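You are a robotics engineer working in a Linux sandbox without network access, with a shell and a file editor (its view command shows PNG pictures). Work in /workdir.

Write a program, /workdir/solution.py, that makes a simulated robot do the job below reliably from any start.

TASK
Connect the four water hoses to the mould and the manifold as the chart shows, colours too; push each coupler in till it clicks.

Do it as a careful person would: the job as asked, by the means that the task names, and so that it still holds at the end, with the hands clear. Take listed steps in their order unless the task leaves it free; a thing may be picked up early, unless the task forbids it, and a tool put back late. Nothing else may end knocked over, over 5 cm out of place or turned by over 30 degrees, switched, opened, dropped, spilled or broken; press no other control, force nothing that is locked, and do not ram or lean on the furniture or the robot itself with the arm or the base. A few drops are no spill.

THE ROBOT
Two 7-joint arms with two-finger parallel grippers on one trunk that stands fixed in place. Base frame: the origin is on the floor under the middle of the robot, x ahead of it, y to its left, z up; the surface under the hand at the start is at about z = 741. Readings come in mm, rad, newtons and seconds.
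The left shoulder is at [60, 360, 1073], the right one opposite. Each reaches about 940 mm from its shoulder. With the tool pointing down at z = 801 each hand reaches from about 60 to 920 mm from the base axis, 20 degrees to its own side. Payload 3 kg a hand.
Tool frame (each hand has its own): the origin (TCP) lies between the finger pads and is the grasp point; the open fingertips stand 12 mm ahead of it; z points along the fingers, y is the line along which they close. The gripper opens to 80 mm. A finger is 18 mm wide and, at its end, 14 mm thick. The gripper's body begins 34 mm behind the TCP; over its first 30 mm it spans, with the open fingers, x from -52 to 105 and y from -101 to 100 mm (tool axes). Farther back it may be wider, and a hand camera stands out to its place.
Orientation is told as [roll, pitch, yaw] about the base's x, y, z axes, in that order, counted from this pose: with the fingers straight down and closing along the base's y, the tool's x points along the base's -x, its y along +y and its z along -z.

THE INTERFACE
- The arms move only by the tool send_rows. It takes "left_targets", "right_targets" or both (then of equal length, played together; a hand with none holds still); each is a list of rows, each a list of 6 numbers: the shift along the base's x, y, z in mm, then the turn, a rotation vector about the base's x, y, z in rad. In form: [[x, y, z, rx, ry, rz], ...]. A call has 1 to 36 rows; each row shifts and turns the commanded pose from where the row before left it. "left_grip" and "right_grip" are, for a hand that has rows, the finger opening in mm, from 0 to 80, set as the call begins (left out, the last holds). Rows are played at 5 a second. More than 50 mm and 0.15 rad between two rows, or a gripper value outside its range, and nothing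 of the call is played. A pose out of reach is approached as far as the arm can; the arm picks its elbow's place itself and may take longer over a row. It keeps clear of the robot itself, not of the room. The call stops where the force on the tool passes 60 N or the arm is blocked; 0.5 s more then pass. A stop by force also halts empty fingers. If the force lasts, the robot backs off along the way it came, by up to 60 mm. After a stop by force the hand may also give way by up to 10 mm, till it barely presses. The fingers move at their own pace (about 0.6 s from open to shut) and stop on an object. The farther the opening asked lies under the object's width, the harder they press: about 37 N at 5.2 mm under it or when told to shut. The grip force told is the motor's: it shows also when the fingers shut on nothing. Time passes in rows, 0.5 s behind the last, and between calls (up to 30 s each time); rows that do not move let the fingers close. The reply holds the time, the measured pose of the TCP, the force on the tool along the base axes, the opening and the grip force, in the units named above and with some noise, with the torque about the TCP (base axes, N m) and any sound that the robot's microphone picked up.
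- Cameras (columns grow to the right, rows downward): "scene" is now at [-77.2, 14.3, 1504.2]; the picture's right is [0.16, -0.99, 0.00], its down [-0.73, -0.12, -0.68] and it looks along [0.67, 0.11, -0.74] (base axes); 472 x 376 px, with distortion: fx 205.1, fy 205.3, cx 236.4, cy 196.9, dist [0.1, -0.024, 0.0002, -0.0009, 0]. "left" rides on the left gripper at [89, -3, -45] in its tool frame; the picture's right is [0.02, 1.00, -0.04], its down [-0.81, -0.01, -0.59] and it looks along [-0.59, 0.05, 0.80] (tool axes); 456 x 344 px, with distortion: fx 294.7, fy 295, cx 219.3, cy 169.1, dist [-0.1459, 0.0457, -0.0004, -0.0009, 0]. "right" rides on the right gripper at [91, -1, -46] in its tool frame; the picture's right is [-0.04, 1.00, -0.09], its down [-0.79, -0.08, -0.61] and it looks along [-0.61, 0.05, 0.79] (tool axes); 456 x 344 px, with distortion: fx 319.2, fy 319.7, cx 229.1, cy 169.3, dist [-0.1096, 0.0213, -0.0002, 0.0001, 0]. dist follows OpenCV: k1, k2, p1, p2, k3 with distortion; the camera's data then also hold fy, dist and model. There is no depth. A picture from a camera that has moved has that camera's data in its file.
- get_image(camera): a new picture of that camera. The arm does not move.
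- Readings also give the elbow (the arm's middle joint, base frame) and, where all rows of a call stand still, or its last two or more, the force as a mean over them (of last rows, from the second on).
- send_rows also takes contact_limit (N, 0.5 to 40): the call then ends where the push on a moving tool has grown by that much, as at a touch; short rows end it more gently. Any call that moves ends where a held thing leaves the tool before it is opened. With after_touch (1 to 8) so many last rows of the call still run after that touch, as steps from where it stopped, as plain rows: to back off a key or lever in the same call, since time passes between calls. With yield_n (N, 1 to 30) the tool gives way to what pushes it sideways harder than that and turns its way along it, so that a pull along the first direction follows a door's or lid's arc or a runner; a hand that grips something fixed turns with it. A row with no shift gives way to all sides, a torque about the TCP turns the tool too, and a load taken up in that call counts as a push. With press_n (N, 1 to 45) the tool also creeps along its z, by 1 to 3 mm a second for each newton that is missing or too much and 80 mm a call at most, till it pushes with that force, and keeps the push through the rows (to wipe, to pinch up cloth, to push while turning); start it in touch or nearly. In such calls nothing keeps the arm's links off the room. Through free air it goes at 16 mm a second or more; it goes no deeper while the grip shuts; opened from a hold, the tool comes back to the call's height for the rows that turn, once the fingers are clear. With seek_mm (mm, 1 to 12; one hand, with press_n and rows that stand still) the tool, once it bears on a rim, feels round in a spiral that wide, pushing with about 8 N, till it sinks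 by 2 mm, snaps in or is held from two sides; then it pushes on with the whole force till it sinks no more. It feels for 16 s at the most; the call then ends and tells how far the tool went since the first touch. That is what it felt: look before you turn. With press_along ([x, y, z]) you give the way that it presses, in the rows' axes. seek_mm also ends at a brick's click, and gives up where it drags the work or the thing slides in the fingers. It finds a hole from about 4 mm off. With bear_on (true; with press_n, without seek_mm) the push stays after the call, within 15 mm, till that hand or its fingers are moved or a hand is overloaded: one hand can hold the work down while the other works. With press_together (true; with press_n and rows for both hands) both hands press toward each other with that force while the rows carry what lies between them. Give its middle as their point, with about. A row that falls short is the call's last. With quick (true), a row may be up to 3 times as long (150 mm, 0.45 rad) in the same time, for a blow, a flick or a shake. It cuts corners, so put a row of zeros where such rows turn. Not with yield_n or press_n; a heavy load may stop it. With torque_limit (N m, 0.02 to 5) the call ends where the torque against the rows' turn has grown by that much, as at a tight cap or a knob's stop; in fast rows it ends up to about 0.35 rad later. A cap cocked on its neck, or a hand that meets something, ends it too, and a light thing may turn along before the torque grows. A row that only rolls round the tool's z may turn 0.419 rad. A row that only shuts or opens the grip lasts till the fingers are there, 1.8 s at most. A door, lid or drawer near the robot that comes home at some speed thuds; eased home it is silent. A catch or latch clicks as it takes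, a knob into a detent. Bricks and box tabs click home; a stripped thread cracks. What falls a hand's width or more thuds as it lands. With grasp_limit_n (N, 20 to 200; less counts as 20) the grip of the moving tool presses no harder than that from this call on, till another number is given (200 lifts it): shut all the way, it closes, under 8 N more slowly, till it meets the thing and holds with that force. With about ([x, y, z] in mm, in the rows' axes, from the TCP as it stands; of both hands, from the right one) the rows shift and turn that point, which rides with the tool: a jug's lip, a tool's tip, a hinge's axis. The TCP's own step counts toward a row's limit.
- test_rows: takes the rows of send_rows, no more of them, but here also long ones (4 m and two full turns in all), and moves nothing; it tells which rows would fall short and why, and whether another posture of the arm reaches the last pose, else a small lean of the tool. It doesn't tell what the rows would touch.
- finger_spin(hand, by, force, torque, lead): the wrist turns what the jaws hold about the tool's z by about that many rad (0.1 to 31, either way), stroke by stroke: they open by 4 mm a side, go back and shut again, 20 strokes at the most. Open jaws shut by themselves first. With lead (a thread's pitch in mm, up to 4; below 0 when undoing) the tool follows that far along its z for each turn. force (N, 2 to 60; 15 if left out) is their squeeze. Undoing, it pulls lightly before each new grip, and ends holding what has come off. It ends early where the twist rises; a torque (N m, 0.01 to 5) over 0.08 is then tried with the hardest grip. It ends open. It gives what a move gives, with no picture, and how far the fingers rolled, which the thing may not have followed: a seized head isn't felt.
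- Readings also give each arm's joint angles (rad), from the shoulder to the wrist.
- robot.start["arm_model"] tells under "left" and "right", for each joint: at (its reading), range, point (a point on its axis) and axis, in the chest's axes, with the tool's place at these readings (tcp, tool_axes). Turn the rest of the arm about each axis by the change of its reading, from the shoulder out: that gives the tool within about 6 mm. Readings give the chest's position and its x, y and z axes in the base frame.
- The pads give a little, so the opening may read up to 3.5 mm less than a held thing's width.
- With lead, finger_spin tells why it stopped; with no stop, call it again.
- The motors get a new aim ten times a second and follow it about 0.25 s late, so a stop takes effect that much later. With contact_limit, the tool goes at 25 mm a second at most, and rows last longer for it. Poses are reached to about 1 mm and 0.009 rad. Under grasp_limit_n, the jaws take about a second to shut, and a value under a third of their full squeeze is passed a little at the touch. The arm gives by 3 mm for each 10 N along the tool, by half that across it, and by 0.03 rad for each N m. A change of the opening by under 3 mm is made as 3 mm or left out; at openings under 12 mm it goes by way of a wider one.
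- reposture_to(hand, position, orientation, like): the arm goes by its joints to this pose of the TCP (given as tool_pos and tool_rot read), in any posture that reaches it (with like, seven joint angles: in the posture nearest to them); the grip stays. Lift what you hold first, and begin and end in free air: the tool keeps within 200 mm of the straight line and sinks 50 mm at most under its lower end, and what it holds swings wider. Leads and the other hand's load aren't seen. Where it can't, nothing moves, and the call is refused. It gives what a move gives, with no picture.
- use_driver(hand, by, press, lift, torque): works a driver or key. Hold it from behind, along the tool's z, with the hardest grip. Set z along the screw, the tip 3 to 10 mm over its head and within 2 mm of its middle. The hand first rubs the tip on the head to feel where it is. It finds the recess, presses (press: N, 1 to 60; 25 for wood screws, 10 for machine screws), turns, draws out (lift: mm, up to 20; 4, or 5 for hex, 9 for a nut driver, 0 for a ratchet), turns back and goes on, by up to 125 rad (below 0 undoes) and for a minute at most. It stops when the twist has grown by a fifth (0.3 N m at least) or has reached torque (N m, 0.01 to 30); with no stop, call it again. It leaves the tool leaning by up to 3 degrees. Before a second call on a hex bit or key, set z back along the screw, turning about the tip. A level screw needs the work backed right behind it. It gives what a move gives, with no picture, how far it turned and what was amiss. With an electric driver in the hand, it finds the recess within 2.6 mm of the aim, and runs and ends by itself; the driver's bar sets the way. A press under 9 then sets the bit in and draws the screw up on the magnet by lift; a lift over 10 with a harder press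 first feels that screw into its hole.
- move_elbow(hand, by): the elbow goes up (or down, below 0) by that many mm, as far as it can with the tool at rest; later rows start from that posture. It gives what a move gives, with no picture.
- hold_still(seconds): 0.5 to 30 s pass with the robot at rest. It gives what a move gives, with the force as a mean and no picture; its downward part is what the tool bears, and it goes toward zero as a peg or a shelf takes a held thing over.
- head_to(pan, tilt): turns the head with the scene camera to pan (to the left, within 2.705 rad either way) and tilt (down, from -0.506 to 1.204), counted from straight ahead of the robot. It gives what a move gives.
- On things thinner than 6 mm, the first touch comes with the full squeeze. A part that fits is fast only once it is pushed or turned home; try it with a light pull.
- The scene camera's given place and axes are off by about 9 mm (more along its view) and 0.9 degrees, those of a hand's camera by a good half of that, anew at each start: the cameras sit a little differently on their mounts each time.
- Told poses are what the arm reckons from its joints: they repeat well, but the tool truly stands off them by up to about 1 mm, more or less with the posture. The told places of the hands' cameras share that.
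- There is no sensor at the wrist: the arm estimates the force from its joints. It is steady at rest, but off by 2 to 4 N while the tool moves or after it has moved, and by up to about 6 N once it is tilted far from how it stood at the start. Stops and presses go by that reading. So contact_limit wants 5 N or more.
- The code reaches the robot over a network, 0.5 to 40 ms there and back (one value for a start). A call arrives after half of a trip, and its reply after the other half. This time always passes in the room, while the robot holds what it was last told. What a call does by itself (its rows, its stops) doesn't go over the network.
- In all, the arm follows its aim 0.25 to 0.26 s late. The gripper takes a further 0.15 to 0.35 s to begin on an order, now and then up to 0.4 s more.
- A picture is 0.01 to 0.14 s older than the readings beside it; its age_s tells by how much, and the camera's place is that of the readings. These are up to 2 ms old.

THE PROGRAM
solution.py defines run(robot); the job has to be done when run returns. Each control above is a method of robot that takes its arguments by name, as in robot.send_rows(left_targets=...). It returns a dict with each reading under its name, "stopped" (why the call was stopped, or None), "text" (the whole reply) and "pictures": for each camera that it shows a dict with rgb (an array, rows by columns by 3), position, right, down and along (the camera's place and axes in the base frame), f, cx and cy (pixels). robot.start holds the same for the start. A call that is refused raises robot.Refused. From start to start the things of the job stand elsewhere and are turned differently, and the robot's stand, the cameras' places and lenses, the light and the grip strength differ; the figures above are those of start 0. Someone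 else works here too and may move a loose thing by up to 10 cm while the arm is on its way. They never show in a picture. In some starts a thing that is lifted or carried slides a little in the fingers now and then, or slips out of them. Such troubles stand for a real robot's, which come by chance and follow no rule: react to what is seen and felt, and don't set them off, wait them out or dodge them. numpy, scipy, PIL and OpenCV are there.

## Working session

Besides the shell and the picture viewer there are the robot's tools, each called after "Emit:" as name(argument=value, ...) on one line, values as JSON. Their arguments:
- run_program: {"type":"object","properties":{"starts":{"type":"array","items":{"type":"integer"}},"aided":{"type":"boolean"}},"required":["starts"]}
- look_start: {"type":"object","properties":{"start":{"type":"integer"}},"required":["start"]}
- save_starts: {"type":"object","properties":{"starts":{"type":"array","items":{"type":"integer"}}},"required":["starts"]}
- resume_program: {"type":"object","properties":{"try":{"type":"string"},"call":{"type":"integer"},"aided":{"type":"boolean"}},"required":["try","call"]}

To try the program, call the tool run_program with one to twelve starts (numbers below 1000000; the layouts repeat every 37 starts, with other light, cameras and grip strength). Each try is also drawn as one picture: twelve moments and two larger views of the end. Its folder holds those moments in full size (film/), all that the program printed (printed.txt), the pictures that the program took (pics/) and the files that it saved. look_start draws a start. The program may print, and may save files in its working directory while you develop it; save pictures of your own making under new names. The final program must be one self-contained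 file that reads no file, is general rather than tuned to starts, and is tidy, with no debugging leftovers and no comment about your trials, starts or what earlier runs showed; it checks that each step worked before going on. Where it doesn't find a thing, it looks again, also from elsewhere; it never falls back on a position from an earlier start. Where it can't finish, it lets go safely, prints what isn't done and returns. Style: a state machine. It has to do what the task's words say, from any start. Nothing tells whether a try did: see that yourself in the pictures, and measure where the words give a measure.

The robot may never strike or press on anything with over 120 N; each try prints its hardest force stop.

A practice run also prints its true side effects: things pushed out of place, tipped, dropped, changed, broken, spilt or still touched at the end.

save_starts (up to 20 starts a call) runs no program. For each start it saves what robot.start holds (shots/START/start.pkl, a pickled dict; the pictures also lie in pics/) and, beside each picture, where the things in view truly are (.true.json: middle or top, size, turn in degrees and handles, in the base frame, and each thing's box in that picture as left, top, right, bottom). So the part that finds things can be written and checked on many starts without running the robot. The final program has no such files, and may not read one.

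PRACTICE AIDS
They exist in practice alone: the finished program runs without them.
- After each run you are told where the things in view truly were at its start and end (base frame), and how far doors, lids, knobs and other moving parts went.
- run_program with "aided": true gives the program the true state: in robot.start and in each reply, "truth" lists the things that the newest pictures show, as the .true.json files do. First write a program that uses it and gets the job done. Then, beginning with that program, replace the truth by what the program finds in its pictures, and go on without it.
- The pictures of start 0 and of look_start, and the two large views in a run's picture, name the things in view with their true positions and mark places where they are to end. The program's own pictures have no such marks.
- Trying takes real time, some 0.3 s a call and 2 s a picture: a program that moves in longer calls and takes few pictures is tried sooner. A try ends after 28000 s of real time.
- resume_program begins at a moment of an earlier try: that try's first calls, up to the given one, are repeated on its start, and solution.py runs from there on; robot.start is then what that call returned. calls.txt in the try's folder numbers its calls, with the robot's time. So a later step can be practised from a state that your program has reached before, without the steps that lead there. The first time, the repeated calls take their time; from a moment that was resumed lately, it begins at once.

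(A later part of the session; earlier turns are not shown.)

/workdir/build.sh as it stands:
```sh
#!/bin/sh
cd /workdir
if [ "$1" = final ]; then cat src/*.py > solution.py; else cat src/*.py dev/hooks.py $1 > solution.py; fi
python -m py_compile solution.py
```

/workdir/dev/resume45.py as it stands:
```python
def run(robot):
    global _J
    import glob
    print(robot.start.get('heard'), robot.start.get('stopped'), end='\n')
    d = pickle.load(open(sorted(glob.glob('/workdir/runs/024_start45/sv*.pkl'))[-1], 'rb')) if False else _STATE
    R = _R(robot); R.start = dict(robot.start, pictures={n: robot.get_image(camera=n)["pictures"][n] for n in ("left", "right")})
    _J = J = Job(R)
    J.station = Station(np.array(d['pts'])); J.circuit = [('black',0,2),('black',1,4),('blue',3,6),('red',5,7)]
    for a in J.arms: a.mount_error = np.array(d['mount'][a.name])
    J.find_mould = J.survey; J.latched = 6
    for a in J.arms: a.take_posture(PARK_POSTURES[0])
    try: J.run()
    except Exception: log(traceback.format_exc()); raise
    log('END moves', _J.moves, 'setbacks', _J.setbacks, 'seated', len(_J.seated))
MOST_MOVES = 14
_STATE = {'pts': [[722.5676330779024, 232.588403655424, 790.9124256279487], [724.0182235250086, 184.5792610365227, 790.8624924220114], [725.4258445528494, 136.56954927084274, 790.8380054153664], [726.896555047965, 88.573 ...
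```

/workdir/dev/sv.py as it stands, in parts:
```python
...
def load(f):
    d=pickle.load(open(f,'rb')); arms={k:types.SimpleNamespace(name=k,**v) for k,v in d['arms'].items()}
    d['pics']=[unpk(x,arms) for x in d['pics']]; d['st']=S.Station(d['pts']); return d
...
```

```bash
cd /workdir && ls runs/021_start39/sv*.pkl | head -8 && python - <<'EOF'
import pickle,glob,re,numpy as np
d=pickle.load(open(sorted(glob.glob('runs/021_start39/sv*.pkl'))[3],'rb'))
st=dict(pts=np.array(d['pts']).tolist(), mount={k:np.array(v['mount_error']).tolist() for k,v in d['arms'].items()})
s=open('dev/resume45.py').read()
s=re.sub(r"_STATE = .*", "_STATE = "+repr(st), s).replace("J.latched = 6","J.latched = 3").replace("MOST_MOVES = 14","MOST_MOVES = 5")
open('dev/resume39.py','w').write(s)
EOF
./build.sh dev/resume39.py; grep -n survey runs/021_start39/log.txt | head -6
```

```text
runs/021_start39/sv0073.pkl
runs/021_start39/sv0132.pkl
runs/021_start39/sv0176.pkl
runs/021_start39/sv0233.pkl
runs/021_start39/sv0290.pkl
runs/021_start39/sv0334.pkl
runs/021_start39/sv0380.pkl
runs/021_start39/sv0423.pkl
4:60 survey t=89 cpu2 
16:119 survey t=188 cpu2 6:-2.1/0.98
24:163 survey t=261 cpu3 3:-1.4/0.95 6:-1.9/0.98
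36:220 survey t=366 cpu2 3:-1.4/0.96 6:-2.2/0.98 7:-1.4/0.99
48:277 survey t=465 cpu2 3:-1.5/0.96 6:-2.0/0.98 5:-0.5/0.99 7:-1.4/0.99
53:321 survey t=597 cpu2 3:-1.1/0.96 6:-1.6/0.97 5:0.0/0.99 7:-0.9/0.99
```

Emit:
resume_program(try="021_start39", call=277)

```text
start 39: the program ran to its end; ended at 788 s after 168 calls; force stops 0; side effects: none; picture: runs/028_start39/film.png
truly, at the start (base frame, mm): blue water hose middle [476.0, 41.0, 751.0]; blue hose coupler middle [556.0, 216.0, 755.0], turned -46.0 degrees; blue hose coupler middle [568.0, -129.0, 755.0], turned -130.0 degrees; red water hose middle [409.0, 37.0, 751.0]; red hose coupler middle [414.0, 261.0, 755.0], turned -1.0 degrees; red hose coupler middle [386.0, -185.0, 755.0], turned 165.0 degrees; black water hose middle [453.0, 371.0, 751.0]; black hose coupler middle [539.0, 441.0, 755.0], turned -63.0 degrees; black hose coupler middle [581.0, 346.0, 755.0], turned -72.0 degrees; black water hose middle [616.0, -455.0, 752.0]; black hose coupler middle [630.0, -337.0, 755.0], turned -34.0 degrees; black hose coupler middle [719.0, -386.0, 755.0], turned -32.0 degrees
truly, at the end (base frame, mm): blue water hose middle [516.0, -29.0, 779.0]; blue hose coupler middle [616.0, 94.0, 798.0], turned -86.0 degrees; blue hose coupler middle [631.0, -139.0, 798.0], turned -86.0 degrees; red water hose middle [516.0, -111.0, 781.0]; red hose coupler middle [622.0, -2.0, 798.0], turned -86.0 degrees; red hose coupler middle [635.0, -205.0, 798.0], turned -86.0 degrees; black water hose middle [453.0, 371.0, 751.0]; black hose coupler middle [539.0, 441.0, 755.0], turned -63.0 degrees; black hose coupler middle [581.0, 346.0, 755.0], turned -72.0 degrees; black water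 hose middle [418.0, 228.0, 751.0]; black hose coupler middle [530.0, 189.0, 755.0], turned -138.0 degrees; black hose coupler middle [472.0, 122.0, 755.0], turned -124.0 degrees
None None
Giving up: too many attempts
Not done: black hose to 1, black hose to 3, black hose to 2, black hose to 5
```

```bash
cd /workdir && grep -v ease runs/028_start39/log.txt | cut -c1-170; f(){ awk -v a=$2 -v b=$3 '($1>=a && $1<=b)' runs/$1/joints.txt | awk '{print $1,$3,$12,$13,$14,"|",$16,$17,$18,"|",$20}'; echo; }; for n in $(grep try_pull runs/028_start39/log.txt | cut -d' ' -f1); do f 028_start39 $n $((n+3)); done
```

```text
2 survey t=482 cpu0 3:-1.2/0.95 6:-2.0/0.97 5:-0.2/0.99 7:-1.4/0.99 L3 S0 U4
15 grip_in_port t=505 cpu0 
25 try_pull t=508 cpu0 
31 survey t=528 cpu0 3:-1.4/0.95 6:-2.1/0.98 5:-0.2/0.99 7:-1.4/0.99 L3 S1 U3
44 grip_in_port t=550 cpu0 
52 try_pull t=553 cpu0 
58 survey t=572 cpu0 3:-1.5/0.95 6:-1.8/0.97 5:-0.4/0.99 7:-1.1/0.99 L3 S2 U2
71 grip_in_port t=594 cpu0 
80 try_pull t=597 cpu0 
86 survey t=617 cpu0 3:-1.4/0.95 6:-1.9/0.97 5:-0.4/0.99 7:-1.1/0.99 L3 S3 U1
99 grip_in_port t=637 cpu0 
106 try_pull t=640 cpu0 
112 survey t=659 cpu2 3:-1.2/0.95 6:-1.9/0.97 5:-0.2/0.99 7:-1.4/0.99 L4 S4 U0
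125 choose t=689 cpu20 right black node 7 anchor None port None cost 1.3 lean 0 skew 0 route [ -82 -626]@-33 [-130 -626]@-33 [-130   40]@-135 [-120   40]@-135 [-120   40]
    hose [ -80.6 -623.6    4. ] [-1.5 -2.6  0. ]
128 take_hose t=704 cpu0 w 6.2
152 survey RAISED GiveUp('too many attempts') [-95.1  -0.8 389.8]
165 finish t=788 cpu0 
END moves 5 setbacks 0 seated 4
25 r 618.7 -2.6 805.5 | -0.1 -3.1 1.6 | 18.0
26 r 618.7 -2.7 805.5 | 10.8 1.5 1.9 | 18.0
27 r 618.7 -2.7 805.5 | 0.0 -1.5 1.7 | 18.0
28 r 618.7 -2.6 805.5 | 0.7 -0.2 1.7 | 30.0

52 r 631.4 -205.3 805.9 | 0.6 -0.9 0.8 | 17.8
53 r 631.3 -205.3 805.9 | 13.6 2.2 0.6 | 17.8
54 r 631.3 -205.3 805.9 | 3.6 0.2 0.8 | 17.8
55 r 631.3 -205.4 805.9 | 1.0 -0.4 0.9 | 29.8

80 l 612.2 93.4 805.9 | -1.3 2.1 -0.2 | 16.4
81 l 612.2 93.4 805.9 | 10.1 0.9 -0.1 | 16.4
82 l 612.2 93.4 805.9 | -0.4 1.4 -0.1 | 16.4
83 l 612.2 93.4 805.9 | -1.0 0.5 -0.1 | 30.4

106 r 626.8 -139.2 805.8 | 0.3 0.3 1.4 | 17.6
107 r 626.7 -139.2 805.8 | 12.3 2.8 0.8 | 17.6
108 r 626.7 -139.2 805.8 | 3.2 0.9 1.2 | 17.6
109 r 626.7 -139.3 805.7 | 0.3 -0.5 1.0 | 29.6
```

```bash
cd /workdir && ./build.sh final && awk 'length>120' src/*.py; wc -l solution.py; cp solution.py /tmp/sol_029_final.py; python -m pyflakes solution.py 2>/dev/null | head
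```

```text
1819 solution.py
```

Emit:
run_program(starts=[45,89])

```text
start 45: the program ran to its end; ended at 922 s after 530 calls; force stops 0; side effects: none; picture: runs/029_start45/film.png
truly, at the start (base frame, mm): blue water hose middle [525.0, 13.0, 744.0]; blue hose coupler middle [566.0, 209.0, 747.0], turned -41.0 degrees; blue hose coupler middle [617.0, -178.0, 747.0], turned -143.0 degrees; red water hose middle [456.0, 44.0, 744.0]; red hose coupler middle [519.0, 239.0, 747.0], turned -33.0 degrees; red hose coupler middle [544.0, -133.0, 747.0], turned -128.0 degrees; black water hose middle [625.0, 453.0, 744.0]; black hose coupler middle [710.0, 374.0, 747.0], turned -150.0 degrees; black hose coupler middle [660.0, 346.0, 747.0], turned -144.0 degrees; black water hose middle [500.0, -377.0, 744.0]; black hose coupler middle [581.0, -288.0, 747.0], turned -71.0 degrees; black hose coupler middle [629.0, -399.0, 747.0], turned -78.0 degrees
truly, at the end (base frame, mm): blue water hose middle [612.0, -32.0, 770.0]; blue hose coupler middle [715.0, 88.0, 790.0], turned -88.0 degrees; blue hose coupler middle [723.0, -145.0, 790.0], turned -88.0 degrees; red water hose middle [609.0, -112.0, 773.0]; red hose coupler middle [718.0, -8.0, 790.0], turned -88.0 degrees; red hose coupler middle [725.0, -211.0, 790.0], turned -88.0 degrees; black water hose middle [603.0, 180.0, 778.0]; black hose coupler middle [711.0, 232.0, 790.0], turned -88.0 degrees; black hose coupler middle [714.0, 136.0, 790.0], turned -88.0 degrees; black water hose middle [608.0, 108.0, 776.0]; black hose coupler middle [712.0, 184.0, 790.0], turned -88.0 degrees; black hose coupler middle [717.0, 40.0, 790.0], turned -88.0 degrees
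Setback: the hose is not where it was
All four hoses are connected.

start 89: the program ran to its end; ended at 1040 s after 583 calls; force stops 0; side effects: none; picture: runs/029_start89/film.png
truly, at the start (base frame, mm): blue water hose middle [467.0, 27.0, 752.0]; blue hose coupler middle [519.0, 231.0, 751.0], turned -31.0 degrees; blue hose coupler middle [508.0, -186.0, 750.0], turned -167.0 degrees; red water hose middle [474.0, -102.0, 747.0]; red hose coupler middle [515.0, 118.0, 750.0], turned -9.0 degrees; red hose coupler middle [460.0, -324.0, 750.0], turned 178.0 degrees; black water hose middle [507.0, 239.0, 747.0]; black hose coupler middle [609.0, 302.0, 750.0], turned -81.0 degrees; black hose coupler middle [624.0, 214.0, 750.0], turned -79.0 degrees; black water hose middle [438.0, -421.0, 747.0]; black hose coupler middle [561.0, -415.0, 750.0], turned -106.0 degrees; black hose coupler middle [523.0, -501.0, 750.0], turned -110.0 degrees; water chart middle [882.0, -108.0, 880.0], turned -97.0 degrees
truly, at the end (base frame, mm): blue water hose middle [470.0, -136.0, 773.0]; blue hose coupler middle [584.0, -28.0, 794.0], turned -94.0 degrees; blue hose coupler middle [569.0, -260.0, 794.0], turned -94.0 degrees; red water hose middle [460.0, -217.0, 776.0]; red hose coupler middle [578.0, -123.0, 794.0], turned -94.0 degrees; red hose coupler middle [565.0, -326.0, 794.0], turned -94.0 degrees; black water hose middle [481.0, 74.0, 781.0]; black hose coupler middle [593.0, 116.0, 794.0], turned -94.0 degrees; black hose coupler middle [587.0, 20.0, 794.0], turned -94.0 degrees; black water hose middle [479.0, 3.0, 780.0]; black hose coupler middle [590.0, 68.0, 794.0], turned -94.0 degrees; black hose coupler middle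 [581.0, -75.0, 794.0], turned -94.0 degrees
Setback: the left hand did not arrive (fell short)
All four hoses are connected.
```

Emit:
run_program(starts=[24,25,26,27,28,29,30,31,32,33])

```text
start 24: the program ran to its end; ended at 944 s after 508 calls; force stops 0; side effects: none; picture: runs/030_start24/film.png
truly, at the start (base frame, mm): blue water hose middle [540.0, 86.0, 746.0]; blue hose coupler middle [561.0, 306.0, 750.0], turned -14.0 degrees; blue hose coupler middle [574.0, -133.0, 750.0], turned -167.0 degrees; red water hose middle [548.0, -27.0, 749.0]; red hose coupler middle [634.0, 177.0, 750.0], turned -27.0 degrees; red hose coupler middle [502.0, -244.0, 750.0], turned 167.0 degrees; black water hose middle [685.0, 358.0, 746.0]; black hose coupler middle [803.0, 406.0, 750.0], turned -82.0 degrees; black hose coupler middle [783.0, 346.0, 750.0], turned -67.0 degrees; black water hose middle [520.0, -340.0, 746.0]; black hose coupler middle [649.0, -313.0, 750.0], turned -100.0 degrees; black hose coupler middle [599.0, -437.0, 750.0], turned -114.0 degrees
truly, at the end (base frame, mm): blue water hose middle [535.0, -48.0, 771.0]; blue hose coupler middle [650.0, 57.0, 793.0], turned -94.0 degrees; blue hose coupler middle [633.0, -176.0, 793.0], turned -94.0 degrees; red water hose middle [523.0, -132.0, 775.0]; red hose coupler middle [643.0, -39.0, 793.0], turned -94.0 degrees; red hose coupler middle [628.0, -241.0, 793.0], turned -94.0 degrees; black water hose middle [547.0, 159.0, 781.0]; black hose coupler middle [660.0, 200.0, 793.0], turned -94.0 degrees; black hose coupler middle [653.0, 105.0, 793.0], turned -94.0 degrees; black water hose middle [545.0, 89.0, 778.0]; black hose coupler middle [656.0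, 153.0, 793.0], turned -94.0 degrees; black hose coupler middle [646.0, 9.0, 793.0], turned -94.0 degrees
All four hoses are connected.

start 25: the program ran to its end; ended at 914 s after 491 calls; force stops 0; side effects: none; picture: runs/030_start25/film.png
truly, at the start (base frame, mm): blue water hose middle [578.0, 14.0, 738.0]; blue hose coupler middle [598.0, 235.0, 741.0], turned -7.0 degrees; blue hose coupler middle [596.0, -208.0, 741.0], turned -175.0 degrees; red water hose middle [349.0, 112.0, 738.0]; red hose coupler middle [401.0, 309.0, 741.0], turned -38.0 degrees; red hose coupler middle [426.0, -85.0, 741.0], turned -148.0 degrees; black water hose middle [605.0, 374.0, 738.0]; black hose coupler middle [717.0, 392.0, 741.0], turned -105.0 degrees; black hose coupler middle [710.0, 310.0, 741.0], turned -103.0 degrees; black water hose middle [516.0, -313.0, 738.0]; black hose coupler middle [623.0, -280.0, 741.0], turned -99.0 degrees; black hose coupler middle [629.0, -351.0, 741.0], turned -86.0 degrees
truly, at the end (base frame, mm): blue water hose middle [578.0, 14.0, 738.0]; blue hose coupler middle [598.0, 235.0, 741.0], turned -7.0 degrees; blue hose coupler middle [596.0, -208.0, 741.0], turned -175.0 degrees; red water hose middle [483.0, -132.0, 766.0]; red hose coupler middle [595.0, -31.0, 785.0], turned -90.0 degrees; red hose coupler middle [595.0, -234.0, 785.0], turned -90.0 degrees; black water hose middle [487.0, 160.0, 772.0]; black hose coupler middle [596.0, 209.0, 785.0], turned -90.0 degrees; black hose coupler middle [596.0, 113.0, 785.0], turned -90.0 degrees; black water hose middle [489.0, 89.0, 769.0]; black hose coupler middle [596.0, 161.0, 785.0], turned -90.0 degrees; black hose coupler middle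 [596.0, 17.0, 785.0], turned -90.0 degrees
Giving up: no loose coupler can be found or reached
Not done: blue hose to 4, blue hose to SUPPLY

start 26: the program ran to its end; ended at 860 s after 483 calls; force stops 0; side effects: none; picture: runs/030_start26/film.png
truly, at the start (base frame, mm): blue water hose middle [559.0, -67.0, 750.0]; blue hose coupler middle [524.0, 154.0, 754.0], turned 11.0 degrees; blue hose coupler middle [598.0, -287.0, 754.0], turned -174.0 degrees; red water hose middle [390.0, -42.0, 744.0]; red hose coupler middle [454.0, 156.0, 754.0], turned -35.0 degrees; red hose coupler middle [456.0, -237.0, 754.0], turned -143.0 degrees; black water hose middle [528.0, 237.0, 750.0]; black hose coupler middle [602.0, 333.0, 754.0], turned -62.0 degrees; black hose coupler middle [657.0, 229.0, 754.0], turned -75.0 degrees; black water hose middle [647.0, -458.0, 750.0]; black hose coupler middle [764.0, -419.0, 754.0], turned -94.0 degrees; black hose coupler middle [750.0, -507.0, 754.0], turned -89.0 degrees
truly, at the end (base frame, mm): blue water hose middle [571.0, -123.0, 777.0]; blue hose coupler middle [686.0, -14.0, 797.0], turned -94.0 degrees; blue hose coupler middle [670.0, -247.0, 797.0], turned -94.0 degrees; red water hose middle [560.0, -204.0, 780.0]; red hose coupler middle [679.0, -110.0, 797.0], turned -94.0 degrees; red hose coupler middle [665.0, -312.0, 797.0], turned -94.0 degrees; black water hose middle [583.0, 89.0, 785.0]; black hose coupler middle [696.0, 129.0, 797.0], turned -94.0 degrees; black hose coupler middle [689.0, 34.0, 797.0], turned -94.0 degrees; black water hose middle [581.0, 17.0, 783.0]; black hose coupler middle [693.0, 82.0, 797.0], turned -94.0 degrees; black hose coupler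 middle [683.0, -62.0, 797.0], turned -94.0 degrees
All four hoses are connected.

start 27: the program ran to its end; ended at 896 s after 494 calls; force stops 0; side effects: none; picture: runs/030_start27/film.png
truly, at the start (base frame, mm): blue water hose middle [545.0, 22.0, 738.0]; blue hose coupler middle [574.0, 244.0, 742.0], turned -4.0 degrees; blue hose coupler middle [494.0, -196.0, 742.0], turned 159.0 degrees; red water hose middle [464.0, -35.0, 738.0]; red hose coupler middle [500.0, 186.0, 742.0], turned -6.0 degrees; red hose coupler middle [428.0, -256.0, 742.0], turned 168.0 degrees; black water hose middle [407.0, 361.0, 738.0]; black hose coupler middle [487.0, 454.0, 742.0], turned -66.0 degrees; black hose coupler middle [533.0, 346.0, 742.0], turned -76.0 degrees; black water hose middle [610.0, -308.0, 738.0]; black hose coupler middle [629.0, -152.0, 742.0], turned -22.0 degrees; black hose coupler middle [751.0, -377.0, 742.0], turned -101.0 degrees
truly, at the end (base frame, mm): blue water hose middle [532.0, -33.0, 764.0]; blue hose coupler middle [627.0, 94.0, 785.0], turned -85.0 degrees; blue hose coupler middle [649.0, -138.0, 785.0], turned -85.0 degrees; red water hose middle [534.0, -113.0, 768.0]; red hose coupler middle [636.0, -2.0, 785.0], turned -85.0 degrees; red hose coupler middle [655.0, -204.0, 785.0], turned -85.0 degrees; black water hose middle [509.0, 178.0, 774.0]; black hose coupler middle [614.0, 237.0, 785.0], turned -85.0 degrees; black hose coupler middle [623.0, 142.0, 785.0], turned -85.0 degrees; black water hose middle [519.0, 108.0, 772.0]; black hose coupler middle [618.0, 190.0, 785.0], turned -85.0 degrees; black hose coupler middle [632.0, 46.0, 785.0], turned -85.0 degrees
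All four hoses are connected.

start 28: the program ran to its end; ended at 1006 s after 564 calls; force stops 0; side effects: none; picture: runs/030_start28/film.png
truly, at the start (base frame, mm): blue water hose middle [493.0, 15.0, 747.0]; blue hose coupler middle [500.0, 232.0, 751.0], turned -18.0 degrees; blue hose coupler middle [562.0, -195.0, 751.0], turned -155.0 degrees; red water hose middle [395.0, 54.0, 747.0]; red hose coupler middle [368.0, 273.0, 751.0], turned 18.0 degrees; red hose coupler middle [348.0, -160.0, 751.0], turned 154.0 degrees; black water hose middle [550.0, 428.0, 747.0]; black hose coupler middle [655.0, 490.0, 751.0], turned -77.0 degrees; black hose coupler middle [664.0, 410.0, 751.0], turned -78.0 degrees; black water hose middle [406.0, -343.0, 747.0]; black hose coupler middle [462.0, -243.0, 751.0], turned -57.0 degrees; black hose coupler middle [524.0, -308.0, 751.0], turned -50.0 degrees
truly, at the end (base frame, mm): blue water hose middle [477.0, -15.0, 774.0]; blue hose coupler middle [579.0, 106.0, 794.0], turned -88.0 degrees; blue hose coupler middle [589.0, -127.0, 794.0], turned -88.0 degrees; red water hose middle [475.0, -95.0, 776.0]; red hose coupler middle [583.0, 10.0, 794.0], turned -88.0 degrees; red hose coupler middle [591.0, -193.0, 794.0], turned -88.0 degrees; black water hose middle [466.0, 196.0, 782.0]; black hose coupler middle [573.0, 250.0, 794.0], turned -88.0 degrees; black hose coupler middle [577.0, 154.0, 794.0], turned -88.0 degrees; black water hose middle [471.0, 125.0, 780.0]; black hose coupler middle [575.0, 202.0, 794.0], turned -88.0 degrees; black hose coupler middle [581.0, 58.0, 794.0], turned -88.0 degrees
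All four hoses are connected.

start 29: the program ran to its end; ended at 1020 s after 571 calls; force stops 0; side effects: none; picture: runs/030_start29/film.png
truly, at the start (base frame, mm): blue water hose middle [586.0, -45.0, 741.0]; blue hose coupler middle [690.0, 130.0, 745.0], turned -55.0 degrees; blue hose coupler middle [629.0, -245.0, 745.0], turned -143.0 degrees; red water hose middle [494.0, -55.0, 741.0]; red hose coupler middle [582.0, 132.0, 745.0], turned -40.0 degrees; red hose coupler middle [555.0, -245.0, 745.0], turned -139.0 degrees; black water hose middle [748.0, 322.0, 741.0]; black hose coupler middle [838.0, 377.0, 745.0], turned -88.0 degrees; black hose coupler middle [872.0, 320.0, 745.0], turned -73.0 degrees; black water hose middle [635.0, -318.0, 741.0]; black hose coupler middle [719.0, -210.0, 745.0], turned -71.0 degrees; black hose coupler middle [746.0, -341.0, 745.0], turned -86.0 degrees
truly, at the end (base frame, mm): blue water hose middle [638.0, -106.0, 768.0]; blue hose coupler middle [749.0, 7.0, 788.0], turned -92.0 degrees; blue hose coupler middle [742.0, -226.0, 788.0], turned -92.0 degrees; red water hose middle [630.0, -187.0, 771.0]; red hose coupler middle [746.0, -89.0, 788.0], turned -92.0 degrees; red hose coupler middle [740.0, -292.0, 788.0], turned -92.0 degrees; black water hose middle [642.0, 105.0, 776.0]; black hose coupler middle [753.0, 151.0, 788.0], turned -92.0 degrees; black hose coupler middle [750.0, 55.0, 788.0], turned -92.0 degrees; black water hose middle [647.0, 14.0, 773.0]; black hose coupler middle [752.0, 103.0, 788.0], turned -92.0 degrees; black hose coupler middle [747.0, -41.0, 788.0], turned -92.0 degrees
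Setback: the right hand did not arrive (stopped in row 4 (right hand): the held thing left the tool; the commanded pose is now the measured one)
All four hoses are connected.

start 30: the program ran to its end; ended at 1010 s after 551 calls; force stops 0; side effects: none; picture: runs/030_start30/film.png
truly, at the start (base frame, mm): blue water hose middle [505.0, 126.0, 739.0]; blue hose coupler middle [508.0, 349.0, 741.0], turned 0.0 degrees; blue hose coupler middle [519.0, -98.0, 741.0], turned -176.0 degrees; red water hose middle [389.0, 12.0, 737.0]; red hose coupler middle [445.0, 215.0, 741.0], turned -27.0 degrees; red hose coupler middle [474.0, -167.0, 741.0], turned -125.0 degrees; black water hose middle [500.0, 319.0, 737.0]; black hose coupler middle [564.0, 421.0, 741.0], turned -54.0 degrees; black hose coupler middle [617.0, 348.0, 741.0], turned -54.0 degrees; black water hose middle [540.0, -278.0, 737.0]; black hose coupler middle [618.0, -196.0, 741.0], turned -74.0 degrees; black hose coupler middle [661.0, -264.0, 741.0], turned -67.0 degrees
truly, at the end (base frame, mm): blue water hose middle [552.0, -30.0, 764.0]; blue hose coupler middle [659.0, 87.0, 784.0], turned -90.0 degrees; red water hose middle [547.0, -109.0, 766.0]; red hose coupler middle [660.0, -212.0, 784.0], turned -90.0 degrees; black water hose middle [549.0, 181.0, 772.0]; black hose coupler middle [658.0, 231.0, 784.0], turned -90.0 degrees; black hose coupler middle [659.0, 135.0, 784.0], turned -90.0 degrees; black water hose middle [552.0, 106.0, 769.0]; black hose coupler middle [658.0, 183.0, 784.0], turned -90.0 degrees; black hose coupler middle [659.0, 39.0, 784.0], turned -90.0 degrees
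All four hoses are connected.

start 31: the program ran to its end; ended at 2302 s after 1141 calls; force stops 0; side effects: none; picture: runs/030_start31/film.png
truly, at the start (base frame, mm): blue water hose middle [481.0, -2.0, 744.0]; blue hose coupler middle [429.0, 216.0, 748.0], turned 15.0 degrees; blue hose coupler middle [533.0, -220.0, 748.0], turned -171.0 degrees; red water hose middle [315.0, -60.0, 744.0]; red hose coupler middle [410.0, 130.0, 748.0], turned -41.0 degrees; red hose coupler middle [326.0, -274.0, 748.0], turned -165.0 degrees; black water hose middle [634.0, 328.0, 744.0]; black hose coupler middle [756.0, 298.0, 748.0], turned -124.0 degrees; black hose coupler middle [682.0, 218.0, 748.0], turned -131.0 degrees; black water hose middle [301.0, -386.0, 747.0]; black hose coupler middle [404.0, -320.0, 748.0], turned -79.0 degrees; black hose coupler middle [417.0, -432.0, 748.0], turned -83.0 degrees
truly, at the end (base frame, mm): blue water hose middle [463.0, -80.0, 768.0]; blue hose coupler middle [582.0, 21.0, 791.0], turned -97.0 degrees; blue hose coupler middle [554.0, -210.0, 791.0], turned -97.0 degrees; red water hose middle [446.0, -162.0, 773.0]; red hose coupler middle [570.0, -74.0, 791.0], turned -97.0 degrees; red hose coupler middle [546.0, -275.0, 791.0], turned -97.0 degrees; black water hose middle [484.0, 128.0, 780.0]; black hose coupler middle [599.0, 164.0, 791.0], turned -97.0 degrees; black hose coupler middle [587.0, 69.0, 791.0], turned -97.0 degrees; black water hose middle [480.0, 63.0, 780.0]; black hose coupler middle [593.0, 117.0, 791.0], turned -97.0 degrees; black hose coupler middle [576.0, -26.0, 791.0], turned -97.0 degrees
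All four hoses are connected.

start 32: the program ran to its end; ended at 1063 s after 579 calls; force stops 0; side effects: none; picture: runs/030_start32/film.png
truly, at the start (base frame, mm): blue water hose middle [476.0, 59.0, 748.0]; blue hose coupler middle [519.0, 270.0, 752.0], turned -14.0 degrees; blue hose coupler middle [544.0, -135.0, 752.0], turned -136.0 degrees; red water hose middle [565.0, 161.0, 748.0]; red hose coupler middle [470.0, 323.0, 752.0], turned 70.0 degrees; red hose coupler middle [501.0, -35.0, 752.0], turned 143.0 degrees; black water hose middle [550.0, 437.0, 748.0]; black hose coupler middle [658.0, 431.0, 752.0], turned -115.0 degrees; black hose coupler middle [653.0, 378.0, 752.0], turned -103.0 degrees; black water hose middle [703.0, -416.0, 748.0]; black hose coupler middle [687.0, -281.0, 752.0], turned -7.0 degrees; black hose coupler middle [787.0, -343.0, 752.0], turned -17.0 degrees
truly, at the end (base frame, mm): blue water hose middle [538.0, 3.0, 777.0]; blue hose coupler middle [632.0, 131.0, 795.0], turned -83.0 degrees; blue hose coupler middle [659.0, -100.0, 795.0], turned -83.0 degrees; red water hose middle [545.0, -78.0, 773.0]; red hose coupler middle [643.0, 36.0, 795.0], turned -83.0 degrees; red hose coupler middle [667.0, -166.0, 795.0], turned -83.0 degrees; black water hose middle [512.0, 212.0, 783.0]; black hose coupler middle [615.0, 274.0, 795.0], turned -83.0 degrees; black hose coupler middle [626.0, 179.0, 795.0], turned -83.0 degrees; black water hose middle [523.0, 141.0, 781.0]; black hose coupler middle [620.0, 226.0, 795.0], turned -83.0 degrees; black hose coupler middle [637.0, 83.0, 795.0], turned -83.0 degrees
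All four hoses are connected.

start 33: the program ran to its end; ended at 931 s after 519 calls; force stops 0; side effects: none; picture: runs/030_start33/film.png
truly, at the start (base frame, mm): blue water hose middle [601.0, -73.0, 746.0]; blue hose coupler middle [585.0, 148.0, 746.0], turned -2.0 degrees; blue hose coupler middle [659.0, -288.0, 746.0], turned -163.0 degrees; red water hose middle [613.0, -60.0, 743.0]; red hose coupler middle [697.0, 148.0, 746.0], turned -23.0 degrees; red hose coupler middle [551.0, -274.0, 746.0], turned 165.0 degrees; black water hose middle [546.0, 286.0, 743.0]; black hose coupler middle [664.0, 260.0, 746.0], turned -129.0 degrees; black hose coupler middle [603.0, 179.0, 746.0], turned -127.0 degrees; black water hose middle [643.0, -537.0, 743.0]; black hose coupler middle [672.0, -419.0, 746.0], turned -29.0 degrees; black hose coupler middle [693.0, -452.0, 746.0], turned -5.0 degrees
truly, at the end (base frame, mm): blue water hose middle [584.0, -114.0, 773.0]; blue hose coupler middle [697.0, -2.0, 790.0], turned -92.0 degrees; blue hose coupler middle [688.0, -235.0, 790.0], turned -92.0 degrees; red water hose middle [578.0, -196.0, 768.0]; red hose coupler middle [693.0, -98.0, 790.0], turned -92.0 degrees; red hose coupler middle [685.0, -301.0, 790.0], turned -92.0 degrees; black water hose middle [591.0, 97.0, 778.0]; black hose coupler middle [702.0, 141.0, 790.0], turned -92.0 degrees; black hose coupler middle [699.0, 45.0, 790.0], turned -92.0 degrees; black water hose middle [591.0, 25.0, 776.0]; black hose coupler middle [701.0, 93.0, 790.0], turned -92.0 degrees; black hose coupler middle [695.0, -50.0, 790.0], turned -92.0 degrees
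All four hoses are connected.
```

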